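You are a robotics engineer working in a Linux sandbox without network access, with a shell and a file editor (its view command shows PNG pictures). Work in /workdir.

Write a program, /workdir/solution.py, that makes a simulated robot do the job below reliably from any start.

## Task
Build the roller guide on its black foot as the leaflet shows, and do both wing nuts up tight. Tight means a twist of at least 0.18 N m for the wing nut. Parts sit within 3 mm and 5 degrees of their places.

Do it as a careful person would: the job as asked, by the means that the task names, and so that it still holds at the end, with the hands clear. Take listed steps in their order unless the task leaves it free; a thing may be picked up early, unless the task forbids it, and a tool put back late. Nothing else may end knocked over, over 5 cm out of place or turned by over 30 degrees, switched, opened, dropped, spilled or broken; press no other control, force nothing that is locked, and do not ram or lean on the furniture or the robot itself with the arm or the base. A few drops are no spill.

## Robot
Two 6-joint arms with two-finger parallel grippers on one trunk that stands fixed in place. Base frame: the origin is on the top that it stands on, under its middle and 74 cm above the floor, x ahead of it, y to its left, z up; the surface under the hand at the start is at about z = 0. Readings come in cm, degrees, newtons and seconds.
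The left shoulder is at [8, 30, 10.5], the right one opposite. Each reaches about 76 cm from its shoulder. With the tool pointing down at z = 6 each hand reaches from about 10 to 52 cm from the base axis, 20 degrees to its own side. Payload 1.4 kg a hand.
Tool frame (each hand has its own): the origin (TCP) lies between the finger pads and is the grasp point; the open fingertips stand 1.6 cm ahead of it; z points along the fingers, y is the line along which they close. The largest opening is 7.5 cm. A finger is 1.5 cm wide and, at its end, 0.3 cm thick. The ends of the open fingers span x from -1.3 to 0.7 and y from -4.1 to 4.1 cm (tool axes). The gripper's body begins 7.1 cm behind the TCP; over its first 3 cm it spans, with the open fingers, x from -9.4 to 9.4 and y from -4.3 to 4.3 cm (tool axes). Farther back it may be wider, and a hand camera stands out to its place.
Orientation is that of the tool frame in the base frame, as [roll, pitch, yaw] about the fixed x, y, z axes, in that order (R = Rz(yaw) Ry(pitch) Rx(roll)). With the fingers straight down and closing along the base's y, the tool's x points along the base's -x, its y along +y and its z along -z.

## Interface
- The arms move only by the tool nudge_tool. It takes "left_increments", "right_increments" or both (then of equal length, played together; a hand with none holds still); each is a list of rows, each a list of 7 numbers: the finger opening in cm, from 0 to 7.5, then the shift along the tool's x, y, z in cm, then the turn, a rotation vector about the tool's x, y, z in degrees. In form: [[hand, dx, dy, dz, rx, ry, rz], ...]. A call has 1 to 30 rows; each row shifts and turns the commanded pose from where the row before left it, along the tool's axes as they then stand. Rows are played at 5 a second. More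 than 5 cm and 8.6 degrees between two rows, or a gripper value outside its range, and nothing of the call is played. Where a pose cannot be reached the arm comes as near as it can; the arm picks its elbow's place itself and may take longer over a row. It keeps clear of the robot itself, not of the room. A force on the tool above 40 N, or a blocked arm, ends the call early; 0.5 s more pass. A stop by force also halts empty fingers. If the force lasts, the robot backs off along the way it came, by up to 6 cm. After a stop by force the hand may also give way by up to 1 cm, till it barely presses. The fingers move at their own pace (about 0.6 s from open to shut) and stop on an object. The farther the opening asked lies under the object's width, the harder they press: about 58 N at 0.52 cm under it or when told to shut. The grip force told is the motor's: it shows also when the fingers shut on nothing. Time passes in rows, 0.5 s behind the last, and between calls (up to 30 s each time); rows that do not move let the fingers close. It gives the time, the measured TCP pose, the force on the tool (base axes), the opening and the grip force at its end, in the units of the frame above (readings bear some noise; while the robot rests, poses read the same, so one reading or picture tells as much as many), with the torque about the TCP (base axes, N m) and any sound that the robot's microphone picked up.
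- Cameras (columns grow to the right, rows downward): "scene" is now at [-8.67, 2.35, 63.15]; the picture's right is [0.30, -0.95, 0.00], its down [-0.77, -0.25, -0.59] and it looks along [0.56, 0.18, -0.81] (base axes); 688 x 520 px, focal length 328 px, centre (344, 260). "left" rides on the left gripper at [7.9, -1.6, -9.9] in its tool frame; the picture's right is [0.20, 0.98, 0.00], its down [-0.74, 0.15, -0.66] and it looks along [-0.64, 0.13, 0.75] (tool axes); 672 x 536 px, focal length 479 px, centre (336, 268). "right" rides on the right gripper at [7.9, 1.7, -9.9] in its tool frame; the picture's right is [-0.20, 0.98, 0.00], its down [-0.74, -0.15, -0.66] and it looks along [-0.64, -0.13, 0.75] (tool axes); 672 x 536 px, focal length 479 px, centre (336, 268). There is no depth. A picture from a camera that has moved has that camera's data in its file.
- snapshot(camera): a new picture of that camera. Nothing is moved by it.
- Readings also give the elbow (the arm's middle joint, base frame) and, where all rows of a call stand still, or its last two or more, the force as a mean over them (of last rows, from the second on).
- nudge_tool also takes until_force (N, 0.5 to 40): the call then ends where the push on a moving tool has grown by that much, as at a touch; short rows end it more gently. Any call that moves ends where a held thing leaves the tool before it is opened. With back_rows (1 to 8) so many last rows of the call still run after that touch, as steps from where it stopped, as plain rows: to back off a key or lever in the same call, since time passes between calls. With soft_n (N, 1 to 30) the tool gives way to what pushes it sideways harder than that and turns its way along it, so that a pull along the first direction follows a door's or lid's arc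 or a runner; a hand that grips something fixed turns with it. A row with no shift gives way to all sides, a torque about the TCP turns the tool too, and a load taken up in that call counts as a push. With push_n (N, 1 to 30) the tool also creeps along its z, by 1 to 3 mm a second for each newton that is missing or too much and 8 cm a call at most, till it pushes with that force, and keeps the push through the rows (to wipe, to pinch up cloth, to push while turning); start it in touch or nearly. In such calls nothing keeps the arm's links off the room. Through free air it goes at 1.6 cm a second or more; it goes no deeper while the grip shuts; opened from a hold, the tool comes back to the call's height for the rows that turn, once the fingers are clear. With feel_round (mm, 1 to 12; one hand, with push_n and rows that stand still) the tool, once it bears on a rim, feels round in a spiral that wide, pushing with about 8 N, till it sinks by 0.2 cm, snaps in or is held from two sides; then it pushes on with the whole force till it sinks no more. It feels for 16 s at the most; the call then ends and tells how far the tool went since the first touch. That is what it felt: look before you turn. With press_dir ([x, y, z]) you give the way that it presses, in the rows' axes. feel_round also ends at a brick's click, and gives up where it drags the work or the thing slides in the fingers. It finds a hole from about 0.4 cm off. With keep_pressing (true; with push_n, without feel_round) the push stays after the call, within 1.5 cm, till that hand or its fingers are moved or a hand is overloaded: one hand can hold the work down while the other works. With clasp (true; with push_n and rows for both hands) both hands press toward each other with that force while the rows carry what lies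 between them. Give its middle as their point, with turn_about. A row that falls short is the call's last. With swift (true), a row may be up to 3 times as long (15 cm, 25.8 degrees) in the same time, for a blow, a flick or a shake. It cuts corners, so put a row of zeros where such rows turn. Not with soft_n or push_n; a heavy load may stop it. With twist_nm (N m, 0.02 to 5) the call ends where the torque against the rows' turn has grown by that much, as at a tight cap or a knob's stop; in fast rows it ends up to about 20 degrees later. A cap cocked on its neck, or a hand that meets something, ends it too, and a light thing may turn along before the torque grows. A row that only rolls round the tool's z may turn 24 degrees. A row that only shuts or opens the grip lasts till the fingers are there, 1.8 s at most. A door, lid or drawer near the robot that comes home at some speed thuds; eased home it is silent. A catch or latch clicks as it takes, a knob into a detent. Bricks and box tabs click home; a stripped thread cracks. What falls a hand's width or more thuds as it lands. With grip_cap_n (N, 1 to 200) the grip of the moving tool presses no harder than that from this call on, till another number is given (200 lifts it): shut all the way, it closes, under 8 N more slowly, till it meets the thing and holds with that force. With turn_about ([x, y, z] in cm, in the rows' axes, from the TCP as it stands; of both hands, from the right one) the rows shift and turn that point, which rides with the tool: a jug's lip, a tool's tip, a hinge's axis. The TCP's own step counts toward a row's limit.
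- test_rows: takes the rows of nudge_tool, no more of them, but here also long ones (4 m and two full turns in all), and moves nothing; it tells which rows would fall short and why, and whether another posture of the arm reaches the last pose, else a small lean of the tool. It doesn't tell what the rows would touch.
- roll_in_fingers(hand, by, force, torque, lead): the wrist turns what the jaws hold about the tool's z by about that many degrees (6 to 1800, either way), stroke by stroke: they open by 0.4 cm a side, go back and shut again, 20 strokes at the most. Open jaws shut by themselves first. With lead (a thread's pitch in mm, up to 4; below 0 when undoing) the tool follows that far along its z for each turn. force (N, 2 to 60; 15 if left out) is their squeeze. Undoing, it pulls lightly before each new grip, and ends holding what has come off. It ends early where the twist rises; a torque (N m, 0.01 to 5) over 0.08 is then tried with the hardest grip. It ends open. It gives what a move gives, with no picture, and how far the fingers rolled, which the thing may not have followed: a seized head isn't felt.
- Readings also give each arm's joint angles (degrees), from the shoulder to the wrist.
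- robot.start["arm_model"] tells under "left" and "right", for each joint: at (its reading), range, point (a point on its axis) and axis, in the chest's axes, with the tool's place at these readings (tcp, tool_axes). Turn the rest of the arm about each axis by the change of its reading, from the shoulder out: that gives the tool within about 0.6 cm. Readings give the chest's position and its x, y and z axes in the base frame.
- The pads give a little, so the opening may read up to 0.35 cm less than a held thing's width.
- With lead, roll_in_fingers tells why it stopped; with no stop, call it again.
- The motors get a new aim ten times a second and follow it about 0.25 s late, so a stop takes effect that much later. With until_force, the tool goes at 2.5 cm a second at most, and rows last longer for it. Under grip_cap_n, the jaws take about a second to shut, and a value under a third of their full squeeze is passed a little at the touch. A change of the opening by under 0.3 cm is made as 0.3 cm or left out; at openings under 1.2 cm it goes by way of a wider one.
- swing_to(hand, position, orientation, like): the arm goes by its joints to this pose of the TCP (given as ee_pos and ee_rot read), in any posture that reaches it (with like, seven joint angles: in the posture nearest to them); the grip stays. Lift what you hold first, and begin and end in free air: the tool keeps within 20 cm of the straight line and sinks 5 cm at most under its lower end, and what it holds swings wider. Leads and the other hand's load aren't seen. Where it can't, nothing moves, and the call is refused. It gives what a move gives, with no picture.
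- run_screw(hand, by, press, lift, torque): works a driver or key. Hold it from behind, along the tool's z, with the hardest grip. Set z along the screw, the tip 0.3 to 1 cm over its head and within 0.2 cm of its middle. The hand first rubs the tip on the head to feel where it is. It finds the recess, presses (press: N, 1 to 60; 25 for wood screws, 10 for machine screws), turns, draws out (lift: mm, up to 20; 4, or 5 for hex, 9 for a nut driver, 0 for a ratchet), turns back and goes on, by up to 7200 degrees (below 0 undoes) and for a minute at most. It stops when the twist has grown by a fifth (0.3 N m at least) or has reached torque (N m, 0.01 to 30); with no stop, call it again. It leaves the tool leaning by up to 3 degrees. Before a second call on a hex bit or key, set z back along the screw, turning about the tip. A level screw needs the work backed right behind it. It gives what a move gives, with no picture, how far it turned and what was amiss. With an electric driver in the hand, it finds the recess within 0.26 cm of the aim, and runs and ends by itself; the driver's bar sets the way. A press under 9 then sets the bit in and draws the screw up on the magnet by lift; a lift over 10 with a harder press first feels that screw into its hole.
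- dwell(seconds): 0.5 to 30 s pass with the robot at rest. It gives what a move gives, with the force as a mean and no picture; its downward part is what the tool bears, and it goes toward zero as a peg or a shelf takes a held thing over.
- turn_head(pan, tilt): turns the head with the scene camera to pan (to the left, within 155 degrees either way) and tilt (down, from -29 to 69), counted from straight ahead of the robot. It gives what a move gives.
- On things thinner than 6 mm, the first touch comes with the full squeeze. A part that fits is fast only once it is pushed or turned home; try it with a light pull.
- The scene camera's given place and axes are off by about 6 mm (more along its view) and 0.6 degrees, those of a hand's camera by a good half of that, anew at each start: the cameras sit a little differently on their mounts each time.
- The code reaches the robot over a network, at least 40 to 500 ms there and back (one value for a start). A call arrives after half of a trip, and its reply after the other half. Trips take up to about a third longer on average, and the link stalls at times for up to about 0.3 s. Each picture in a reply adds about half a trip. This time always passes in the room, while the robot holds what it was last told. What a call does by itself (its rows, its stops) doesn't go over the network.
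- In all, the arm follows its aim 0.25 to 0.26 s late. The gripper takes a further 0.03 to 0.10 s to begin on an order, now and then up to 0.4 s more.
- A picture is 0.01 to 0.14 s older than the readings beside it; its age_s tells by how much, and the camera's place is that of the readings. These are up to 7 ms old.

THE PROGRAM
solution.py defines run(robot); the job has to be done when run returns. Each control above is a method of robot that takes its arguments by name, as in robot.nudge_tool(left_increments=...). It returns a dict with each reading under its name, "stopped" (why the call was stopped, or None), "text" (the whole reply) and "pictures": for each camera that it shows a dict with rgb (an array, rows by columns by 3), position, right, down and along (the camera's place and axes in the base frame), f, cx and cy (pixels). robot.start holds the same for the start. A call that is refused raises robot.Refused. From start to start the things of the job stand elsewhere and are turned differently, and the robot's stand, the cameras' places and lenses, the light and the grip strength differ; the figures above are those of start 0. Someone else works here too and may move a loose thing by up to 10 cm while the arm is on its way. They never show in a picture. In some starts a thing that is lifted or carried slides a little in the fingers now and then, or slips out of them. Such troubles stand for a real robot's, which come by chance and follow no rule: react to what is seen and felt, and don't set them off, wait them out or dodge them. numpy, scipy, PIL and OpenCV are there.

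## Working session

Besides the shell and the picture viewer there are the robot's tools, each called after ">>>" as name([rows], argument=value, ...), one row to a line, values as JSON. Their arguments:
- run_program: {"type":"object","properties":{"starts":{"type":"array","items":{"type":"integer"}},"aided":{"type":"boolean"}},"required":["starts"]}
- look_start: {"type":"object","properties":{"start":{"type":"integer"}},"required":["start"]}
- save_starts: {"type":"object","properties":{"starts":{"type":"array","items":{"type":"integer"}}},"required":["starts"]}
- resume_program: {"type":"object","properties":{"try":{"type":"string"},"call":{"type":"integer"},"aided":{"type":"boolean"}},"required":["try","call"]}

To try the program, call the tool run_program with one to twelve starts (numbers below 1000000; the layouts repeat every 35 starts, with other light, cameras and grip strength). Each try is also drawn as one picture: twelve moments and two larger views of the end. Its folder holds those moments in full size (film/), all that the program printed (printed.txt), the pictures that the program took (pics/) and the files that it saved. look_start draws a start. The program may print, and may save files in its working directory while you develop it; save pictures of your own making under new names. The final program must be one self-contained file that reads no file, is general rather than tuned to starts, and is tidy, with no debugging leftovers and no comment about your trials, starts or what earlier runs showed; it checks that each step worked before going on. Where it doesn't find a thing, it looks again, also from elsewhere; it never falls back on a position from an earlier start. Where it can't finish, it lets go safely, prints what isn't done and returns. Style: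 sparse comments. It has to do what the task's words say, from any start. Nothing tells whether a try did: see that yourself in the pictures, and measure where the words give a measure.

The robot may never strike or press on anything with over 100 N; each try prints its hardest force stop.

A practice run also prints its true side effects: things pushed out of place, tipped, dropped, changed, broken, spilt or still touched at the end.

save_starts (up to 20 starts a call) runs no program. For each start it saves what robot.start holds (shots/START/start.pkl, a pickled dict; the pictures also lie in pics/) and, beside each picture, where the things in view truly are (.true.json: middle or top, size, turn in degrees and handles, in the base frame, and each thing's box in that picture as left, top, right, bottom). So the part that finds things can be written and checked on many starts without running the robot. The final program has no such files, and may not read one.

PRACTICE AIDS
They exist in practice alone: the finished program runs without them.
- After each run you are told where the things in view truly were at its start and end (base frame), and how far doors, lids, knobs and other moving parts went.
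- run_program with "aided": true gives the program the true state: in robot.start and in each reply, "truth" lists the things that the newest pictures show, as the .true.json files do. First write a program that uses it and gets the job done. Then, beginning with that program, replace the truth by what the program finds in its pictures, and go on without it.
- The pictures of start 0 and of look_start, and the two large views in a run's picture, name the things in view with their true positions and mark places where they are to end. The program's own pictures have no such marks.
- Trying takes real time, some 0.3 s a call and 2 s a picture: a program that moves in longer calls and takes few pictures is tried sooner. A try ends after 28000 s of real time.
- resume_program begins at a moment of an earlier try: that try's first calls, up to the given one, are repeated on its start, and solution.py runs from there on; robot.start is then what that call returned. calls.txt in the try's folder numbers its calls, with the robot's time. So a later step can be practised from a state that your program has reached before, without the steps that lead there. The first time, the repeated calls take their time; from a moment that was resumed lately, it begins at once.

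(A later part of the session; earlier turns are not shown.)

```bash
cd /workdir; cat dev/src/k_job.py
```

```text
# ---------------------------------------------------------------- moving parts about

PINCHED = np.array([0.06, 0.03, 0.06, 0.6 * DEG, 1.3 * DEG, 0.6 * DEG])
SLID = np.array([0.1, 0.01, 0.1, 0.3 * DEG, 6 * DEG, 0.3 * DEG])
DEPTH_DOUBT = {"spacer": 0.04, "roller": 0.08}
EASY = 7.0


class Handler(Bench):
    """Takes parts up and sets them down."""

    def __init__(self, robot):
        super().__init__(robot)
        self.stale, self.doubt = True, 0.0

    def recover(self):
        """Get the hands up out of whatever they were doing."""
        for arm in self.arms:
            if not arm.load and arm.grip == 0:
                arm.relax()
                arm.set_grip(min(arm.opening + 1.4, OPEN))
            lowest = arm.pose()[2, 3] - (5.5 if arm.load else 1.6)
            if lowest < OVER_PINS - 1:
                self.rise(arm, min(OVER_PINS - lowest, 6.0))

    def holds(self, arm):
        return arm.opening > max(arm.load.width - 0.42, 0.3)

    def stock(self, kind):
        return [body for body in self.loose() if body.kind == kind and body.failures < 3]

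    def candidate(self, kind):
        """The part to go for: a sure and near one, or failing that a thing of its colour."""
        if not self.stock(kind) and self.doubt > 1.5:
            grid = np.mgrid[-8:75:17, -55:65:17, 0:1].reshape(3, -1).T
            grid = sorted(filter(self.on_bench, grid), key=lambda place: (place[1] < -15, norm(place - self.foot.middle())))
            self.search(kind, [(self.foot.middle() * (1, 1, 0), 4)] + [(place, 1) for place in grid])
        parts = self.stock(kind) or [body for body in self.loose() if TINTS[body.kind] == TINTS[kind]
                                     and body.trust < 0.6 and not body.holder and body.failures < 3]
        if not parts:
            raise Lost(f"no {kind} was seen")
        return min(parts, key=lambda body: norm(body.middle() - self.arms[0].base) / 100
                   - min(body.trust, 0.3) * 4 + body.failures)

    def search(self, kind, places):
        """Look at places, each from so many sides, till one more part of a kind is found. False if none is."""
        wanted = len(self.stock(kind)) + 1
        for place, sides in places:
            arm = min(self.arms, key=lambda arm: norm(place - arm.base) - 20 * (arm in self.calibrated))
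            self.make_way(arm)
            for q in self.viewpoints(arm, place, sides):
                self.travel(arm, q, OPEN)
                view = self.look(arm)
                self.track(view, self.foot, NUDGE)
                self.spot(view, place)
                for part in self.stock(kind):
                    if 1 <= part.trust < SURE and not good(part, self.track(view, part)):
                        self.forget(part)
                if len(self.stock(kind)) >= wanted:
                    return True
        return False

    def choices(self):
        """The arms, each with the cost of putting it to work."""
        return [(arm, 0.7 * (arm not in self.calibrated) + 0.8 * arm.parked()) for arm in self.arms]

    def stroke(self, arm, foot, x, tilts=STROKE_TILTS, least=0.4):
        return plan_stroke(arm, foot, x, self.obstacles(arm, self.foot, *self.built), tilts, least)

    def plan(self, part, seat):
        """How to take a part to its seat, or else to a free place from which that is more easily done."""
        obstacles, best = {arm: self.obstacles(arm, part) for arm in self.arms}, None
        for rest, arms, goals in self.stations(part, seat, obstacles):
            transfer = best_transfer(arms, part.kind, part.pose(), goals, obstacles, self.doubt,
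                                     best.cost - rest if best else np.inf)
            if transfer:
                best = transfer._replace(cost=transfer.cost + rest, relay=rest > 0)
            if best and best.cost < EASY + self.doubt + rest:
                break
        return best

    def stations(self, part, seat, obstacles):
        """Where a part may go: to its seat, to stand elsewhere, or to lie so that it can be stood up.

        Gives the cost of what is then left to do, the arms for the move, and the goals.
        """
        def handy(pose, arms, goals, bound):
            return len(goals) and best_transfer(arms, part.kind, pose, goals, obstacles, bound=bound)

        def stands(spot):
            yaws, twins = ([0], SPINS) if part.kind in ROUND else (SPINS[:12:2], SPINS[::12])
            return np.reshape([pose @ hinge(2, twins) for pose in spot @ hinge(2, yaws)
                               if part.kind != "axle" and handy(pose, fitters, seats, 5.5)], (-1, 4, 4))

        foot, lying = self.foot.pose(), not upright(part.pose())
        seats = seat_poses(foot, seat)
        takers = fitters = [(arm, cost, TILTS) for arm, cost in self.choices()]
        if seat.kind == "nut":
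            strokes = {arm: self.stroke(arm, foot, seat.x, least=0.3) for arm in self.arms}
            fitters = [(arm, cost, [strokes[arm].tilt]) for arm, cost in self.choices() if strokes[arm]]
        yield 0, fitters, seats
        spots = []
        for spot in self.free_places(part, [fitter[0] for fitter in fitters]):
            spots.append((spot, stands(spot)))
            if len(spots[-1][1]):
                yield 2.5, takers, spots[-1][1]
        for spot, goals in spots[:4] * lying:
            arms, goals = (fitters, seats) if part.kind == "axle" else (takers, goals)
            poses = [pose for pose in spot @ hinge(2, SPINS[::2]) @ postures(part.kind)[-1][0]
                     if handy(pose, arms, goals, EASY - 0.5)]
            if poses:
                yield 8.0, takers, np.array(poses)

    def free_places(self, part, fitters):
        """Some free places on the table, handy both from a part and for the arms that would fit it."""
        known = [body.middle() for body in self.bodies] + [arm.base for arm in self.arms]
        hull = ConvexHull(np.array(known)[:, :2]).equations
        places = np.mgrid[8:56:2.5, -40:50:2.5, 0:1].reshape(3, -1).T
        room = KDTree(self.obstacles(None, part) * (1, 1, 0)).query(places)[0] - part.shape.radius
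        free = (room > 2.0) & ((places[:, :2] @ hull[:, :2].T + hull[:, 2]).max(1) < -2)
        taker = min(self.arms, key=lambda arm: norm(part.middle() - arm.base))
        for arm in fitters:
            reach = [norm((places - one.base)[:, :2]) for one in (arm, taker)]
            costs = (np.abs(reach[0] - 31) - 6).clip(0) + 0.7 * (reach[1] - 38).clip(0) + 1.5 * (6 - room).clip(0)
            costs = np.where(free, costs + 0.1 * norm(places - part.middle()), np.inf)
            for _ in range(4):
                k = costs.argmin()
                if costs[k] < np.inf:
                    yield standing(*places[k], np.arctan2(*(places[k] - arm.base)[1::-1]))
                    costs[norm(places - places[k]) < 6] = np.inf

    def fetch(self, seat):
        """Take up a part for a seat, or move one nearer."""
        part = self.candidate(seat.kind)
        part.failures += 1
        transfer = self.plan(part, seat) if part.kind == seat.kind else None
        say('plan', part.kind, part.middle(), *show(transfer))
        for _ in range(4):
            arm = transfer.arm if transfer else min(self.arms, key=lambda arm: norm(part.middle() - arm.base))
            self.ready(arm, part)
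            if transfer:
                self.hover(part, transfer)
            else:
                for q in self.viewpoints(arm, part.middle(), 1):
                    self.travel(arm, q, OPEN)
            part = self.inspect(arm, part, seat.kind)
            transfer = self.plan(part, seat)
            say('replan', *show(transfer))
            if not transfer:
                raise Setback(f"no way to take the {part.kind}")
            step = gap(above(part.pose() @ transfer.flip @ transfer.grasp, 5), arm.pose())
            if transfer.arm is arm and norm(step[:3]) < 2.5 and norm(step[3:]) < 20 * DEG:
                break
        else:
            raise Setback(f"the {part.kind} could not be approached")
        part.reframe(transfer.flip)
        self.clasp(part, transfer)
        self.lift(part, transfer)
        if transfer.relay:
            self.set_down(arm, transfer.goal)

    def hover(self, part, transfer):
        goal = transfer.arm.reach(above(part.pose() @ transfer.flip @ transfer.grasp, 5))
        self.travel(transfer.arm, goal, transfer.opening)

    def inspect(self, arm, part, kind):
        """Make sure of a part under the hand, or find one of the wanted kind nearby."""
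        view, place = self.look(arm), part.middle()
        doubtful = self.look_round(view, part)
        if not part.holder:
            self.reconsider(view, part)
        found = good(part, self.track(view, part, NUDGE if part.holder else SHOVE))
        if not found and part.holder and not good(part.holder, view.measure(part.holder, self.bodies)):
            raise Lost(f"the {part.holder.kind} is not where it was seen")
        for body in doubtful + [part] * (not found):
            self.forget(body)
        if doubtful or not found:
            self.spot(view, place)
        if found and part.kind == kind:
            return part
        for other in sorted(self.loose(), key=lambda body: norm(body.middle() - place)):
            if other.kind == kind and 1 <= other.trust < SURE:
                if not other.holder:
                    self.reconsider(view, other)
                if good(other, self.track(view, other)):
                    return other
        raise Setback(f"no {kind} where one was expected")

    def clasp(self, part, transfer):
        """Go down round a part and shut the fingers on it."""
        def tool():
            return part.pose() @ transfer.grasp

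        def go_down(goal, height):
            if norm(goal[:3, 3] - arm.base) < 45:
                return self.move(arm, arm.line(above(goal, height), goal), 1.0)
            q, level = arm.reach(goal), apply(goal, PAD[None])[0, 2]
            self.move(arm, arm.lowered(arm.q, PAD[None], level + 4), 1.5)
            arm.edge_to(arm.lowered(q, PAD[None], level + 3))
            self.move(arm, arm.lowered(arm.q, PAD[None], level), 0.6)

        arm, offset, height = transfer.arm, np.zeros(3), 2.5
        if arm.grip != transfer.opening:
            arm.set_grip(transfer.opening)
        for _ in range(3):
            go_down(frame(offset) @ tool(), height)
            if self.track(self.look(arm), part, NUDGE, SHOVE).score < 0.35:
                raise Setback(f"the {part.kind} is not between the fingers")
            miss = (arm.pose() - tool())[:3, 3]
            say('at grasp', gap(arm.pose(), tool())[:3] * 10)
            if norm(miss / (0.35, 0.35, 0.22)) < 1:
                break
            offset, height = -0.5 * unit(miss) * min(norm(miss), 0.4), 1.0 + norm(miss)
        if flat_washer(part.kind, part.pose()):
            self.move(arm, arm.lowered(arm.q, np.zeros((1, 3)), tool()[2, 3] - 0.4), 0.3)
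        arm.set_grip(0)
        say('shut', arm.opening, arm.force)
        if not -0.45 < arm.opening - transfer.width < (0.9 if part.kind == "rail" else 0.25):
            raise Lost(f"the fingers did not close on the {part.kind}")

    def lift(self, part, transfer):
        """Lift a part, which the pads have centred and set square; how far off the camera it is stays in doubt."""
        arm, pads = transfer.arm, frame(PAD)
        miss = gap(part.pose() @ transfer.grasp @ pads, arm.pose() @ pads) * (1, 0, 1, 0, 1, 0)
        held = pads @ small(miss) @ inverse(transfer.grasp @ pads)
        sight = unit(apply(held, part.shape.middle[None])[0] - arm.nominal_mount[:3, 3]) * (1, 0, 1)
        part.reset(held, np.vstack([np.diag(PINCHED), np.r_[sight * DEPTH_DOUBT.get(part.kind, 0.18), 0, 0, 0]]), arm)
        arm.load, part.width = part, min(transfer.width, arm.opening + 0.15)
        self.rise(arm, 4)
        self.check_load(arm, self.look(arm))
        say('in hand', gap(part.local(), inverse(transfer.grasp)) * [10, 10, 10, 57.3, 57.3, 57.3])

    def check_load(self, arm, view):
        """Follow a held part, which may have slid down between the pads."""
        if not self.holds(arm):
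            raise Setback(f"the {arm.load.kind} slipped out")
        slide = np.vstack([np.diag(SLID), np.r_[arm.pose()[2, :3] * (0.4, 0, 0.4), 0, 0, 0]])
        self.track(view, arm.load, slide, np.vstack([2.5 * slide, np.diag(slack(0.4, 0.4, 8, 8) * (1, 0.1, 1, 1, 1, 1))]), wary=True)

    def let_go(self, arm, pose, sigmas, holder=None):
        part, arm.load = arm.load, None
        arm.set_grip(arm.opening + 1.5)
        part.reset(pose, sigmas, holder)
        return part

    def set_down(self, arm, goal):
        part = arm.load
        self.travel(arm, arm.reach(raised(goal, 4) @ inverse(part.local())))
        view = self.look(arm)
        self.check_load(arm, view)
        self.look_round(view, part)
        self.move(arm, arm.line(*(raised(goal, z) @ inverse(part.local()) for z in (1.0, -0.2))), 0.6)
        say('set down', part.pose()[:3, 3], arm.force)
        self.let_go(arm, at_rest(part.kind, part.pose()), slack(0.3, yaw=0 if part.kind in ROUND and upright(goal) else 6))
        part.failures = -1
        self.rise(arm, 4)

    def put_aside(self, arm):
        """Set a held part down wherever there is room."""
        part, obstacles = arm.load, self.obstacles(arm)
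        for spot, rest in itertools.product(self.free_places(part, [arm]), (np.eye(4), postures(part.kind)[-1][0])):
            rolls = SPINS if part.kind in ROUND and not upright(rest) else np.zeros(1)
            goals = (spot @ hinge(2, SPINS)[:, None] @ rest @ hinge(2, rolls)).reshape(-1, 4, 4)
            depth = -apply(goals @ inverse(part.local()), finger_corners(part.width))[..., 2].min(1)
            goals = raised(goals, depth.clip(0))[depth < 0.9]
            k, _ = cheapest(arm, raised((goals @ inverse(part.local()))[:, None], np.array([0, 4])),
                            part.width + 1.4, obstacles)
            if k is not None:
                return self.set_down(arm, goals[k])
        raise Setback(f"no room to set the {part.kind} down")


# ---------------------------------------------------------------- the job

PATIENCE = 6
OFFSETS = np.array([(0, 0), (0.2, 0), (-0.2, 0), (0.4, 0), (0.05, 0.2), (0.05, -0.2), (-0.4, 0), (0, 0)])
STIRS = (1.3, 1.8, 2.2, 2.5, 2.8, 2.0)


class Job(Handler):
    def vacant(self):
        return [seat for seat in SEATS if seat not in [part.seat for part in self.built]]

    def nuts(self):
        return [part for part in self.built if part.kind == "nut"]

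    def build(self):
        """Work till all is done; after a setback, begin the step anew and a little differently."""
        setbacks = 0
        for _ in range(120):
            try:
                if setbacks:
                    self.recover()
                for arm in self.arms:
                    if arm.load and not self.holds(arm):
                        self.retrieve(arm)
                if self.stale:
< truncated lines 298-325 >
            for arm in self.arms:
                if arm.load:
                    self.insert(arm, seat)
        else:
            return False
        return True

    def retrieve(self, arm):
        """Find a part that has slipped out. It may have fallen into its seat."""
        part, seat, place = arm.load, self.vacant()[0], arm.load.middle() * (1, 1, 0)
        if norm(place - self.seat_pose(seat, 0, 0)[:3, 3]) < 3:
            with contextlib.suppress(Lost):
                return self.release(arm, seat, 0)
        arm.load = None
        self.forget(part)
        if not self.search(part.kind, [(place, 4)]):
            raise Lost(f"the {part.kind} has rolled away")

    def stand_clear(self):
        self.recover()
        for arm in self.arms:
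            if arm.load and self.holds(arm):
                self.put_aside(arm)
            self.park(arm)

    def check_foot(self, view):
        self.foot.loosen(slack(0.02, 0, 0, 0.1))
        fit = self.track(view, self.foot, NUDGE, SHOVE)
        if fit.score < 0.45 and fit.length > 300:
            raise Lost("the foot is not where it was")

    def pins(self, seat):
        """The axle that a seat's part must go over, if any."""
        return [part for part in self.built if part.kind == "axle" and part.seat.x == seat.x and seat.kind != "rail"]

    def seat_pose(self, seat, spin, height):
        """The pose of a part on its way to its seat, in line with the axle if there is one."""
        x, y = next((apply(pin.local(), (seat.mouth - 0.6) * Z[None])[0, :2] for pin in self.pins(seat)), (seat.x, 0))
        return self.foot.pose() @ standing(x, y, height, spin)

    def spin_for(self, arm, seat):
        """How the held part is best turned as it goes to its seat, or None."""
        part, foot = arm.load, self.foot.pose()
        grasp = inverse(part.local())
        if seat.kind == "nut":
            stroke = self.stroke(arm, foot, seat.x, [tool_pitch(grasp)], 0.15)
            return stroke and stroke.low + np.pi - tool_yaw(grasp) - heading(foot)
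        goals = seat_poses(foot, seat)
        k, _ = cheapest(arm, putting(goals, grasp), part.width + 1.4, self.obstacles(arm), self.doubt)
        return None if k is None else heading(inverse(foot) @ goals[k])

    def insert(self, arm, seat):
        part, spin = arm.load, self.spin_for(arm, seat)
        part.failures += 1
        if spin is None or part.failures > 4:
            self.put_aside(arm)
            raise Setback(f"the {part.kind} has to be taken anew")

        def holes():
            return apply(part.local(), spots)

        def place():
            return (inverse(self.seat_pose(seat, spin, 0)) @ part.pose())[:3, 3]

        def tool(height):
            return self.seat_pose(seat, spin, height) @ inverse(part.local())

        def entered():
            return place()[2] < seat.mouth - 0.45

        def check():
            view = self.look(arm)
            self.check_load(arm, view)
            self.check_foot(view)
            for pin in self.pins(seat):
                self.track(view, pin)
            say('   miss', self.miss(part, seat))
            if lean(part.pose()) > 14 * DEG:
                raise Setback(f"the {part.kind} has turned in the fingers")

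        spots, side = np.outer(STUDS if seat.kind == "rail" else (0,), X), 0
        for pin in self.pins(seat):
            pin.loosen(slack(0.01, 0, 0.8))
        self.travel(arm, arm.reach(tool(max(seat.top + 1.8, OVER_PINS))))
        for offset in OFFSETS:
            check()
            if place()[2] > seat.top + 4:
                self.move(arm, arm.line(tool(seat.top + 3)), 1.5)
            arm.edge_to(arm.lowered(arm.reach(tool(seat.mouth)), holes(), seat.top + 1.3))
            check()
            if place()[2] < seat.top + 0.5:
                continue
            shift = np.r_[offset * (side, 1), 0] @ turn(-tool_yaw(arm.pose()) * Z)
            arm.aim_at(holes(), apply(self.seat_pose(seat, spin, seat.mouth), spots) + shift, 0.06)
            self.move(arm, arm.lowered(arm.q, holes(), max(seat.mouth - 0.85, seat.release)), 0.3)
            say('sunk', offset * (side, 1), self.miss(part, seat), arm.force)
            if seat.kind == "nut":
                return self.start_nut(arm, seat)
            # A part that seems to stop too high is farther out than it seems.
            side, touch = side or (-1 if place()[2] > seat.mouth - 0.08 else 1), arm.q
            for sideways in STIRS:
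                if not entered():
                    arm.stir(arm.lowered(touch, holes(), part.pose()[2, 3]), holes().mean(0), sideways)
                    shift = (part.pose() - self.seat_pose(seat, spin, 0))[:3, 3] * (1, 1, 0)
                    say('   stirred', sideways, self.miss(part, seat))
            if entered():
                self.move(arm, arm.line(frame(shift) @ tool(seat.release - 0.1)), 0.4)
                check()
                if place()[2] < seat.release + 0.4 and (seat.kind == "axle" or norm(place()[:2]) < 0.55):
                    break
            self.move(arm, arm.line(raised(arm.pose(), seat.top + 0.5 - place()[2]), tool(seat.top + 1.3)), 0.8)
        else:
            raise Setback(f"the {part.kind} did not go on")
        self.release(arm, seat, spin)

    def release(self, arm, seat, spin):
        part = arm.load
        self.leave(arm, seat, inverse(self.foot.pose()) @ self.seat_pose(seat, spin, seat.rest),
                   slack(0.06, 0.03, 1.2 if seat.kind == "axle" else 0.5, 0.5 * (seat.kind == "rail")))
        self.rise(arm, 4)
        self.confirm(arm, part)

    def leave(self, arm, seat, pose, sigmas):
        part = self.let_go(arm, pose, sigmas, self.foot)
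        part.seat = seat
        self.built.append(part)

    def confirm(self, arm, part):
        """See that a part has come to rest at its seat, if need be from several sides. If not, it is loose again."""
        scores, others = [], self.viewpoints(arm, part.middle(), 3)
        while True:
            view = self.look(arm)
            self.check_foot(view)
            fit = self.track(view, part, slack(0.05, 1.3, 3), slack(0.8, 0.05, 1))
            if fit.length > 30:
                scores.append(fit.score)
            truly(self, part)
            off = part.local()[:3, 3] - (part.seat.x, 0, part.seat.rest)
            seated = norm(off[:2]) < 0.4 and abs(off[2]) < 0.3
            q = None if fit.score > 0.68 and seated else next(others, None)
            if q is None:
                break
            self.travel(arm, q, OPEN)
        seen = scores and max(np.mean(scores) + 0.15, scores[-1]) > 0.68
        if not (seen and seated):
            self.built.remove(part)
            raise (Setback if seen else Lost)(f"the {part.kind} is not at its seat")

    # ------------------------------------------------------------ wing nuts

    def workable(self, foot, least):
        return all(any(self.stroke(arm, foot, x, least=least) for arm in self.arms) for x in STUDS)

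    def make_room(self):
        """Where a nut could not be turned, slide the foot by its rail to the nearest place where both can."""
        foot, rail = self.foot.pose(), next(part for part in self.built if part.kind == "rail")
        if self.workable(foot, 0.4):
            return
        around = self.obstacles(None, self.foot, *self.built)
        around = around[(around[:, 2] < 8) & (norm(around - foot[:3, 3]) < 32)]
        obstacles = {arm: self.obstacles(arm, self.foot, *self.built) for arm in self.arms}
        moves = np.mgrid[-18:19:1.5, -18:19:1.5, 0:1, 0:1, 0:1, -45 * DEG:46 * DEG:15 * DEG].reshape(6, -1).T
        studs = apply(foot @ small(moves), np.outer(STUDS, X))
        reach = np.min([np.abs(norm((studs - arm.base)[..., :2]) - 29) for arm in self.arms], 0)
        moves = moves[np.all((reach < 11) & (norm(studs) > 17), 1)]
        for move in sorted(moves, key=lambda move: norm(move * (1, 1, 0, 0, 0, 10))):
            way = foot @ small(np.outer(np.linspace(0, 1, 9), move))
            gaps = (np.abs(apply(inverse(way), around)[..., :2]) - (9, 4)).max(2).min(1, initial=9)
            if gaps.min() > min(gaps[0] - 0.1, 1.5) and all(
                    self.workable(frame(1.2 * miss) @ way[-1], 0.45) for miss in (X, -X, Y, -Y)):
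                transfer = best_transfer([(*choice, TILTS) for choice in self.choices()], "rail", rail.pose(),
                                         way[-1:] @ rail.local(), obstacles, self.doubt)
                if transfer:
                    return self.slide(rail, transfer, way)
        raise Lost("there is no room to turn the nuts")

    def slide(self, rail, transfer, way):
        arm = transfer.arm
        say('slide', way[0, :2, 3], way[-1, :2, 3], (heading(way[-1]) - heading(way[0])) / DEG, *show(transfer))
        self.ready(arm, rail)
        self.hover(rail, transfer)
        self.check_foot(self.look(arm))
        self.clasp(rail, transfer)
        grasp = inverse(self.foot.pose()) @ arm.pose()
        try:
            path = arm.line(*raised(way[1:], -0.2) @ grasp)
            self.move(arm, path, 0.6)
            for _ in range(3):
                if arm.aim is not None and norm(gap(arm.pose(), arm.true(path[-1]))[:3]) > 0.5:
                    arm.play(arm.aim + np.outer((0.25, 0.5, 0.75, 1, 1, 1), path[-1] - arm.q))
                    say('   dragged', gap(arm.pose(), arm.true(path[-1]))[:3], arm.force)
        finally:
            foot = arm.pose() @ inverse(grasp)
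            self.foot.reset(standing(*foot[:2, 3], 0, heading(foot)), slack(0.4, yaw=3))
        self.recover()
        self.confirm(arm, rail)

    def start_nut(self, arm, seat):
        """Give a nut that has been set on its stud its first half turn."""
        nut = arm.load
        spin = heading(inverse(self.foot.pose()) @ nut.pose())
        poses = self.foot.pose() @ standing(seat.x, 0, 6.25) @ hinge(2, spin - np.linspace(0, np.pi, 27)[1:])
        if not arm.play(arm.lead(arm.reach(poses @ inverse(nut.local())))):
            raise Setback(f"the {arm.name} arm was stopped: {arm.stopped}")
        say('started', self.miss(nut, seat), arm.force, arm.torque)
        self.leave(arm, seat, standing(seat.x, 0, 6.45, heading(inverse(self.foot.pose()) @ nut.pose())),
                   slack(0.03, 0.12, 1.0, 8))
        nut.turned, nut.tight = np.pi, False

    def screw(self, nut):
        """Turn a nut down half a turn at a time, till it is tight. If it moved much, both are tried again."""
        x, turned = nut.seat.x, nut.turned
        strokes = [(cost, arm, self.stroke(arm, self.foot.pose(), x, least=0.2)) for arm, cost in self.choices()]
        strokes = [(cost - stroke.ease, arm, stroke) for cost, arm, stroke in strokes if stroke]
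        if not strokes:
            self.make_room()
            raise Setback("the nut could not be turned where it was")
        _, arm, stroke = min(strokes, key=lambda entry: entry[0])
        self.ready(arm, nut)
        for _ in range(24):
            if self.half_turn(arm, nut, stroke):
                break
        else:
            raise Setback("the nut does not get tight")
        self.rise(arm, 2.5)
        nut.tight = nut.tested = True
        for other in self.nuts() if nut.turned - turned > 70 * DEG else ():
            other.tested = False

    def half_turn(self, arm, nut, stroke):
        """Take a nut by its wings and turn it as far as the wrist goes. True if it got tight."""
        def way(height, yaws):
            return turning(arm, self.foot.pose(), nut.seat.x, height, np.asarray(yaws), stroke.tilt)

        def start():
            return min(stroke.low + 25 * DEG + (heading(nut.pose()) - stroke.low - 25 * DEG) % np.pi, stroke.high)

        def yaw():
            return stroke.low + np.pi / 2 + wrap(tool_yaw(arm.pose()) - stroke.low - np.pi / 2)

        height = max(nut.local()[2, 3], 6.0) + 0.15
        if norm(apply(arm.pose(), PAD[None])[0] - nut.middle()) > 1.5:
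            self.travel(arm, way(height + 2.0, start()), NUT_OPENING)
            self.check_foot(self.look(arm))
        elif arm.grip != NUT_OPENING:
            arm.set_grip(NUT_OPENING)
        self.move(arm, way(height + 0.5, np.linspace(yaw(), start(), 20)), 3.0)
        view = self.look(arm)
        self.check_foot(view)
        self.track(view, nut, slack(0.02, 0.15, 1, 20))
        truly(self, nut)
        self.move(arm, way(height, [start()]), 0.4)
        arm.set_grip(0)
        say('stroke %.1f' % (nut.turned / np.pi), 'z', nut.local()[2, 3], 'from', (start() - stroke.low) / DEG, 'w', arm.opening,
            'pad', apply(inverse(self.foot.pose()) @ arm.pose(), PAD[None])[0] - (nut.seat.x, 0, 0))
        if arm.opening < 0.8:
            self.built.remove(nut)
            raise Lost("the nut is not on its stud")
        before, foot, tight = yaw(), heading(self.foot.pose()), False
        if nut.turned > 8.5 * np.pi or nut.local()[2, 3] < 6.12:
            tight = self.tighten(arm, way(height, np.arange(before, stroke.low - DEG, -4 * DEG)))
        else:
            arm.play(arm.lead(way(height - 0.1, np.linspace(before, stroke.low, int((before - stroke.low) / (7 * DEG)) + 2)[1:])))
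            say('   wound', arm.force, arm.torque)
        angle = before - yaw() - wrap(foot - heading(self.foot.pose()))
        nut.turned += angle
        nut.origin = nut.origin @ standing(0, 0, -0.05 * angle / np.pi * (not tight), -angle)
        nut.loosen(slack(0.005, 0.01, 0.1, 5))
        self.foot.loosen(slack(0.08, 0, 0, 0.8))
        arm.set_grip(NUT_OPENING)
        return tight

    def tighten(self, arm, path):
        """Turn by small steps, pressing the foot down so that it does not turn along. True at full twist."""
        aims, log, tight = path + arm.pushing(path, PAD, -PRESS * Z), [], False
        for rows in np.array_split(aims, (len(aims) + 3) // 4):
            if not arm.play(rows):
                raise Setback(f"the {arm.name} arm was stopped: {arm.stopped}")
            twist = arm.torque[2]
            log.append('%.2f' % twist)
            if twist > 0.35:
                before = heading(self.foot.pose())
                self.track(self.look(arm), self.foot, NUDGE, SHOVE, wary=True)
                log.append('(%.1f)' % (wrap(before - heading(self.foot.pose())) / DEG))
                tight = twist > TWIST or wrap(before - heading(self.foot.pose())) > 3 * DEG
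                if tight:
                    break
        say('   tight' if tight else '   gentle', *log, arm.force)
        arm.relax()
        return tight


def run(robot):
    job = Job(robot)
    for stage in (job.build, job.stand_clear):
        try:
            stage()
        except (Setback, robot.Refused) as setback:
            print("Gave up:", setback)
    left = [f"fit a {seat.kind}" for seat in job.vacant()] + ["make sure that a nut is tight" for nut in job.nuts() if not nut.tested]
    print("Not done: " + ", ".join(left) if left else "The guide is built and both nuts are tight.")
```

```bash
cd /workdir; sed -n 295,330p dev/src/k_job.py; cat dev/src/j_bench.py
```

```text
                    if arm.load and not self.holds(arm):
                        self.retrieve(arm)
                if self.stale:
                    self.survey()
                    self.stale = False
                if not self.step():
                    return
                setbacks = 0
                keep(self)
            except (Setback, self.robot.Refused) as setback:
                say('SETBACK', setback)
                setbacks += 1
                self.stale |= isinstance(setback, Lost)
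                if setbacks > PATIENCE:
                    raise
            self.doubt = 0.6 * setbacks
        raise Setback("too many setbacks")

    def step(self):
        """Do the next thing. False when nothing is left."""
        seat = next(iter(self.vacant()), None)
        holder = next((arm for arm in self.arms if arm.load), None)
        nut = min(self.nuts(), key=lambda nut: (nut.tight, nut.tested), default=None)
        if holder:
            self.insert(holder, seat)
        elif nut and not (nut.tight and (seat or nut.tested)):
            self.screw(nut)
        elif seat:
            if seat.kind == "nut":
                self.make_room()
            self.fetch(seat)
            for arm in self.arms:
                if arm.load:
                    self.insert(arm, seat)
        else:
            return False
# ---------------------------------------------------------------- the bench

HEAD_SWEEPS = ([(45, 55), (0, 55), (-45, 55)], [(25, 48), (-20, 48), (70, 62), (-75, 66)])
GOOD = {"nut": 0.5, "leaflet": 0.5}
NUDGE, SHOVE = slack(0.25, 0.01, 0.1, 2), slack(1.2, 0.01, 0.1, 8)


def good(body, fit):
    return fit.score > GOOD.get(body.kind, 0.6)


def vague(kind, pose, error):
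    """The uncertainty of a thing that is known by its silhouette."""
    return slack(error, yaw=30 if kind == "nut" else 12 if not upright(pose) else 0 if kind in ROUND else 5)


def merged(sightings):
    """One sighting for each group that shows the same thing, with the merits added up."""
    groups = []
    for sighting in sorted(sightings, key=lambda s: -s.merit):
        reach = 5.0 if sighting.kind in DECKS else 2.4
        group = next((g for g in groups if TINTS[g[0].kind] == TINTS[sighting.kind]
                      and norm(centre(g[0]) - centre(sighting)) < reach), None)
        group.append(sighting) if group else groups.append([sighting])
    for group in groups:
        parties = ([s for s in group if s.kind == leader.kind and upright(s.pose) == upright(leader.pose)]
                   for leader in group)
        party = max(parties, key=lambda members: sum(s.merit ** 3 for s in members))
        shift = np.mean([centre(s) for s in party], 0) - centre(party[0])
        yield Sighting(sum(s.merit for s in party), party[0].kind, frame(shift * (1, 1, 0)) @ party[0].pose)


def centre(sighting):
    return apply(sighting.pose, SHAPES[sighting.kind].middle[None])[0]


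class Bench:
    """The things on the table as far as they are known, and the ways of looking at them."""

    def __init__(self, robot):
        self.robot, self.belief = robot, Belief()
        self.arms = [Arm(robot, name, self.belief) for name in ("left", "right")]
        self.bodies, self.built, self.calibrated = [], [], []
        self.foot = self.leaflet = None
        self.surveys = 0
        for arm in self.arms:
            jaws = self.add("jaws", np.eye(4), slack(0.02, 0.02, 0.1, 0.1), arm)
            view = View(robot.start, arm)
            fit = view.measure(jaws, [])
            if fit.score > 0.3:
                self.belief.update(view.relative(jaws), fit)
            self.forget(jaws)

    def add(self, kind, pose, sigmas, holder=None, trust=0.0):
        self.bodies.append(Body(self.belief, kind, pose, sigmas, holder, trust))
        return self.bodies[-1]

    def forget(self, body):
        for child in [other for other in self.bodies if other.holder is body]:
            self.forget(child)
        if body in self.bodies:
            self.bodies.remove(body)
            self.belief.spare.append(body.part)

    def loose(self):
        """The holders and the parts that are neither built in nor held."""
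        kept = [self.foot, self.leaflet] + self.built + [arm.load for arm in self.arms]
        return [body for body in self.bodies if body not in kept]

    def obstacles(self, mover, *ignored):
        """Points on the things and on the other arm; with no mover, on all of the robot's stand."""
        points = [apply(body.pose(), BACKDROP if body is self.leaflet else body.shape.skin)
                  for body in self.bodies if body not in ignored and body.holder not in self.arms]
        points += [COLUMN + arm.base * (1, 1, 0) for arm in self.arms if arm is not mover]
        return np.vstack(points + [TRUNK] * (mover is None))

    # ------------------------------------------------------------ moving

    def travel(self, arm, goal, grip=None):
        """Go to a posture, over the things on the table."""
        opening, obstacles = max(arm.opening, grip or 0), self.obstacles(arm)
        path, margin = route(arm, arm.q, goal, opening, obstacles)
        if margin < -0.3:
            ends = [np.r_[q[0], HIGH[1:]] for q in (arm.q, goal)]
            legs = [route(arm, a, b, opening, obstacles) for a, b in zip([arm.q] + ends, ends + [goal])]
            if min(leg[1] for leg in legs) > margin:
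                path, margin = np.vstack([leg[0] for leg in legs]), min(leg[1] for leg in legs)
        if margin < -0.3:
            say('route margin', margin)
        self.move(arm, path, 3.5, grip=grip)

    def move(self, arm, path, pace, grip=None):
        if not arm.follow(path, pace, grip):
            raise Setback(f"the {arm.name} arm was stopped: {arm.stopped}")

    def rise(self, arm, height, pace=1.5):
        """Lift the hand, swerving where it cannot go straight up."""
        start = arm.pose()
        for back in (0, 0.25, -0.25, 0.6, -0.6, 1.2):
            way = height * (Z - back * unit((start[:3, 3] - arm.base) * (1, 1, 0)))
            path = arm.line(raised(start, min(height, 2.0)), frame(way) @ start)
            if (arm.room(path).min() > min(arm.room(arm.q), 2 * DEG) - DEG and path[:, 2].min() > 30 * DEG
                    and self_gap(arm, path).min() > min(self_gap(arm, arm.q) - 0.2, 0.3)):
                break
        else:
            path = arm.lowered(arm.q, np.zeros((1, 3)), start[2, 3] + height)
        self.move(arm, path, pace)

    def park(self, arm):
        parked = PARKED * (np.sign(arm.base[1]), 1, 1, 1, 1, 1)
        if norm(arm.q - parked) > 10 * DEG:
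            high = np.r_[arm.q[0], HIGH[1:]]
            rise = route(arm, arm.q, high, arm.opening, self.obstacles(arm))[0] if self.bodies else high
            self.move(arm, np.vstack([rise, np.r_[parked[0], HIGH[1:]], parked]), 4.0)

    # ------------------------------------------------------------ the scene camera

    def survey(self):
        """Find everything anew, with the arms out of the way."""
        for arm in self.arms:
            self.park(arm)
        pictures = []
        for pan, tilt in HEAD_SWEEPS[self.surveys % 2]:
            self.robot.turn_head(pan=pan, tilt=tilt)
            pictures.append(Picture(self.robot.snapshot(camera="scene")["pictures"]["scene"]))
        self.surveys += 1
        if not self.leaflet:
            self.leaflet = self.add("leaflet", locate_leaflet(pictures), slack(1.2, 0.05, 0.5, 2), trust=1)
        for body in self.loose():
            self.forget(body)
        tops = [self.table_in(picture) for picture in pictures]
        bigs = [[s for s in top.big_things() if self.on_bench(centre(s))] for top in tops]
        decks = {s.kind: s for s in sorted(merged(sum(bigs, [])), key=lambda s: s.merit)}.values()
        for deck in decks:
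            self.enter(deck._replace(merit=deck.merit / len(tops)), 1.1)
        if not self.foot:
            raise Lost("the foot was not seen")
        parts = []
        for top, own in zip(tops, bigs):
            own = dict(next((s for s in own if s.kind == deck.kind and norm(centre(s) - centre(deck)) < 4), deck)[1:]
                       for deck in decks)
            foot = nearest_twin(own.get("foot", self.foot.pose()), self.foot.pose())
            top.hide([cloud for body in self.built for cloud in clouds(body.kind, foot @ body.local())], 0.9)
            parts += [s for s in top.parts(own.items()) if self.on_bench(centre(s))]
        for part in sorted(merged(parts), key=lambda s: -s.merit):
            self.enter(part._replace(merit=part.merit / len(tops)), 1.1)
        say('survey', *['%s(%.0f,%.0f)%.1f' % (b.kind[:3], *b.middle()[:2], b.trust) for b in self.bodies])

    def table_in(self, picture):
        top = TopView(picture, picture.pose, (-25, -70), (88, 85))
        for arm in self.arms:
            top.hide(arm_clouds(arm, arm.q, arm.opening), 1.2)
        top.hide([solid.corners for solid in POLE], 1.5)
        top.hide([apply(self.leaflet.pose(), np.array(leaflet(18)))], 1.0)
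        return top

    def on_bench(self, place):
        behind = apply(inverse(self.leaflet.pose()), place[None])[0, 0]
        return -68 < behind < 16 and min(norm(place - arm.base) for arm in self.arms) < 75

    def enter(self, sighting, error):
        """Take a sighting into the list of things."""
        trust, kind, pose = sighting
        if kind == "foot":
            if not self.foot:
                far_end_first = pose if pose[:2, 0] @ (self.arms[0].base - pose[:3, 3])[:2] > 0 else pose @ hinge(2, np.pi)
                self.foot = self.add(kind, far_end_first, slack(error, yaw=4), trust=trust)
            elif not self.foot.trust or norm(centre(sighting) - self.foot.middle()) < 15:
                pose = nearest_twin(pose, self.foot.pose())
                if norm(gap(pose, self.foot.pose()) * (1, 1, 0, 0, 0, 12)) > 3.5:
                    self.foot.reset(pose, slack(1.6, yaw=6))
            return
        for holder in self.bodies:
            nested, nests = NESTS.get(holder.kind, (None, ()))
            for nest in nests if nested == kind and upright(pose) else ():
                if norm(pose[:3, 3] - apply(holder.pose(), np.array([nest]))[0]) < 2.2 and abs(pose[2, 3] - nest[2]) < 0.1:
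                    for twin in [b for b in self.bodies if b.holder is holder and norm(b.local()[:3, 3] - nest) < 1]:
                        self.forget(twin)
                    self.add(kind, frame(nest), slack(0.1, 0.02, 1.0 if kind == "axle" else 0.2), holder, trust)
                    return
        if trust < 0.35 and any(body.trust > trust and norm(apply(body.pose(), body.shape.skin) - centre(sighting)).min()
                                < 1.6 for body in self.loose() if body.kind not in DECKS or pose[2, 3] < 0.75):
            return
        body = self.add(kind, pose, vague(kind, pose, error), trust=trust)
        if kind in NESTS and sum(part.kind == NESTS[kind][0] for part in self.built) < len(NESTS[kind][1]):
            for nest in NESTS[kind][1]:
                self.enter(Sighting(GUESSED, NESTS[kind][0], body.pose() @ frame(nest)), error)

    # ------------------------------------------------------------ the hand cameras

    def look(self, arm):
        return View(self.robot.snapshot(camera=arm.name), arm)

    def track(self, view, body, *drifts, wary=False):
        """Learn from a body in a picture; if it fits badly, allow that it has drifted. Gives the fit."""
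        fit, drifted = view.measure(body, self.bodies), None
        for rank, drift in enumerate(drifts, 1):
            if fit.score < 0.78 or (wary and rank == 1):
                other = view.measure(body, self.bodies, drift)
                if other.score > max(fit.score + 0.07 * rank, 0.45) and other.length > 0.6 * fit.length:
                    fit, drifted = other, drift
        before = body.local()
        if fit.score > 0.45 and (body.trust >= SURE or good(body, fit)):
            if drifted is not None:
                body.loosen(drifted)
            self.belief.update(view.relative(body), fit)
            body.trust = SURE
        note(body, fit, before, drifted)
        return fit

    def look_round(self, view, part, radius=13.0):
        """Make sure of the things that stand near a part; the large ones come first."""
        place = part.middle()
        near = [body for body in self.loose() + [self.foot, self.leaflet] if body is not part and (
            body is part.holder or norm(apply(body.pose(), body.shape.skin) - place).min() < radius)]
        doubtful = []
        for body in sorted(near, key=lambda body: (body is not part.holder, -body.shape.radius)):
            if body.kind in DECKS or body.trust < SURE:
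                fit = self.track(view, body, *[NUDGE] * (body.kind in DECKS))
                if body.trust < SURE and fit.share > 0.7 and body.kind in GRIPS and not body.holder:
                    doubtful.append(body)
        return doubtful

    def sightings(self, view, place):
        """The loose parts that a hand camera sees around a place."""
        top = TopView(view, view.camera(), place[:2] - 17, place[:2] + 17, view.gripper())
        decks = [(body.kind, body.pose()) for body in self.bodies if body.kind in DECKS]
        top.hide([apply(self.leaflet.pose(), np.array(leaflet(18)))], 1.0)
        top.hide([solid.corners + arm.base * (1, 1, 0) for arm in self.arms for solid in ARM_BASE] + [POLE[0].corners], 1.0)
        top.hide([cloud for body in self.built for cloud in clouds(body.kind, body.pose())], 0.3)
        return [s for s in top.parts(decks, close=True) if self.on_bench(centre(s))]

    def spot(self, view, place):
        """Enter the parts around a place, in exchange for those that were only vaguely known."""
        for sighting in self.sightings(view, place):
            twins = [body for body in self.loose() if TINTS[body.kind] == TINTS[sighting.kind]
                     and norm(body.middle() - centre(sighting)) < 2.8]
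            if all(twin.trust < SURE for twin in twins):
                for twin in twins:
                    self.forget(twin)
                say('spotted', sighting.kind, centre(sighting), sighting.merit)
                self.enter(sighting._replace(merit=1 + sighting.merit), 0.7)

    def reconsider(self, view, part):
        """A part may stand otherwise than was thought, or on another level; keep what fits the picture best."""
        def rating(fit):
            return fit.score * min(1, fit.length / 120)

        best, place, eye = rating(view.measure(part, self.bodies, SHOVE)), part.middle(), view.camera()[:3, 3]
        if best > 0.88:
            return
        levels = {0} | {DECKS[body.kind] for body in self.bodies if body.kind in DECKS
                        and norm(apply(body.pose(), body.shape.skin) - place).min() < 4}
        poses = [part.pose()] + [standing(*place[:2])] * (not upright(part.pose()) and part.kind != "axle")
        poses += [s.pose for s in self.sightings(view, place) if s.kind == part.kind and norm(centre(s) - place) < 3.5]
        others = [body for body in self.bodies if body is not part]
        for pose, level in itertools.product(poses, levels):
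            middle = apply(pose, part.shape.middle[None])[0]
            rise = level - apply(pose, part.shape.corners)[:, 2].min()
            pose = frame((eye - middle) * rise / (eye - middle)[2]) @ pose
            rival = self.add(part.kind, pose, vague(part.kind, pose, 0.6))
            fit = view.measure(rival, others)
            self.forget(rival)
            say('   rival', level, upright(pose), '%.2f against %.2f' % (rating(fit), best))
            if rating(fit) > max(best + 0.04, 0.6):
                best = rating(fit)
                part.reset(pose, vague(part.kind, pose, 0.6))

    def viewpoints(self, arm, place, count):
        """Postures, unlike one another, from which the hand camera sees a place."""
        bearing = np.arctan2(*(place - arm.base)[1::-1])
        yaw, pitch, distance = np.array(list(itertools.product(
            (0, 45, -45, 80, -80), (10, 0, 25, 40, 55, -15, -30), (24, 20, 29, 36)))).T
        sight = unit(arm.nominal_mount[:3, 2] + 0.3 * Z + 0.1 * X)
        q = arm.reach(frame(place) @ pointing(bearing + yaw * DEG, pitch * DEG)
                      @ frame(-arm.nominal_mount[:3, 3] - np.outer(distance, sight)))
        free = (arm.room(q) > 4 * DEG) & (apply(arm.true(q), hand_corners(arm, OPEN))[..., 2].min(1) > 8.5)
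        space = np.zeros(len(q))
        space[free] = clearance(arm, q[free], OPEN, self.obstacles(arm))
        costs = np.abs(pitch) / 90 + (distance - 24).clip(0) / 12 + (pitch < 0) * 0.5 + 2 * (3.2 - space).clip(0)
        q, costs, chosen = q[space > 1.6], costs[space > 1.6], []
        for _ in range(min(count, len(q))):
            apart = np.min([norm(q - other) for other in chosen], 0) if chosen else -awkwardness(arm, q)
            chosen.append(q[np.argmax(apart - costs - 99 * (apart == 0) * bool(chosen))])
        for _ in range(len(chosen)):
            yield chosen.pop(int(np.argmin(norm(np.array(chosen) - arm.q)) if _ else 0))

    def make_way(self, arm):
        for other in self.arms:
            if other is not arm:
                self.park(other)

    def ready(self, arm, part):
        """Clear the way for an arm; at its first use, learn its errors by looking at a thing from all round."""
        self.make_way(arm)
        if arm not in self.calibrated:
            mark = self.foot if norm(self.foot.middle() - arm.base) < 56 else part
            seen = 0
            for q in self.viewpoints(arm, mark.middle() * (1, 1, 0.5), 7):
                self.travel(arm, q, OPEN)
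                view = self.look(arm)
                seen += good(mark, self.track(view, mark, SHOVE))
            if seen < 3:
                raise Lost(f"the {mark.kind} is not where it was seen")
            self.calibrated.append(arm)
```

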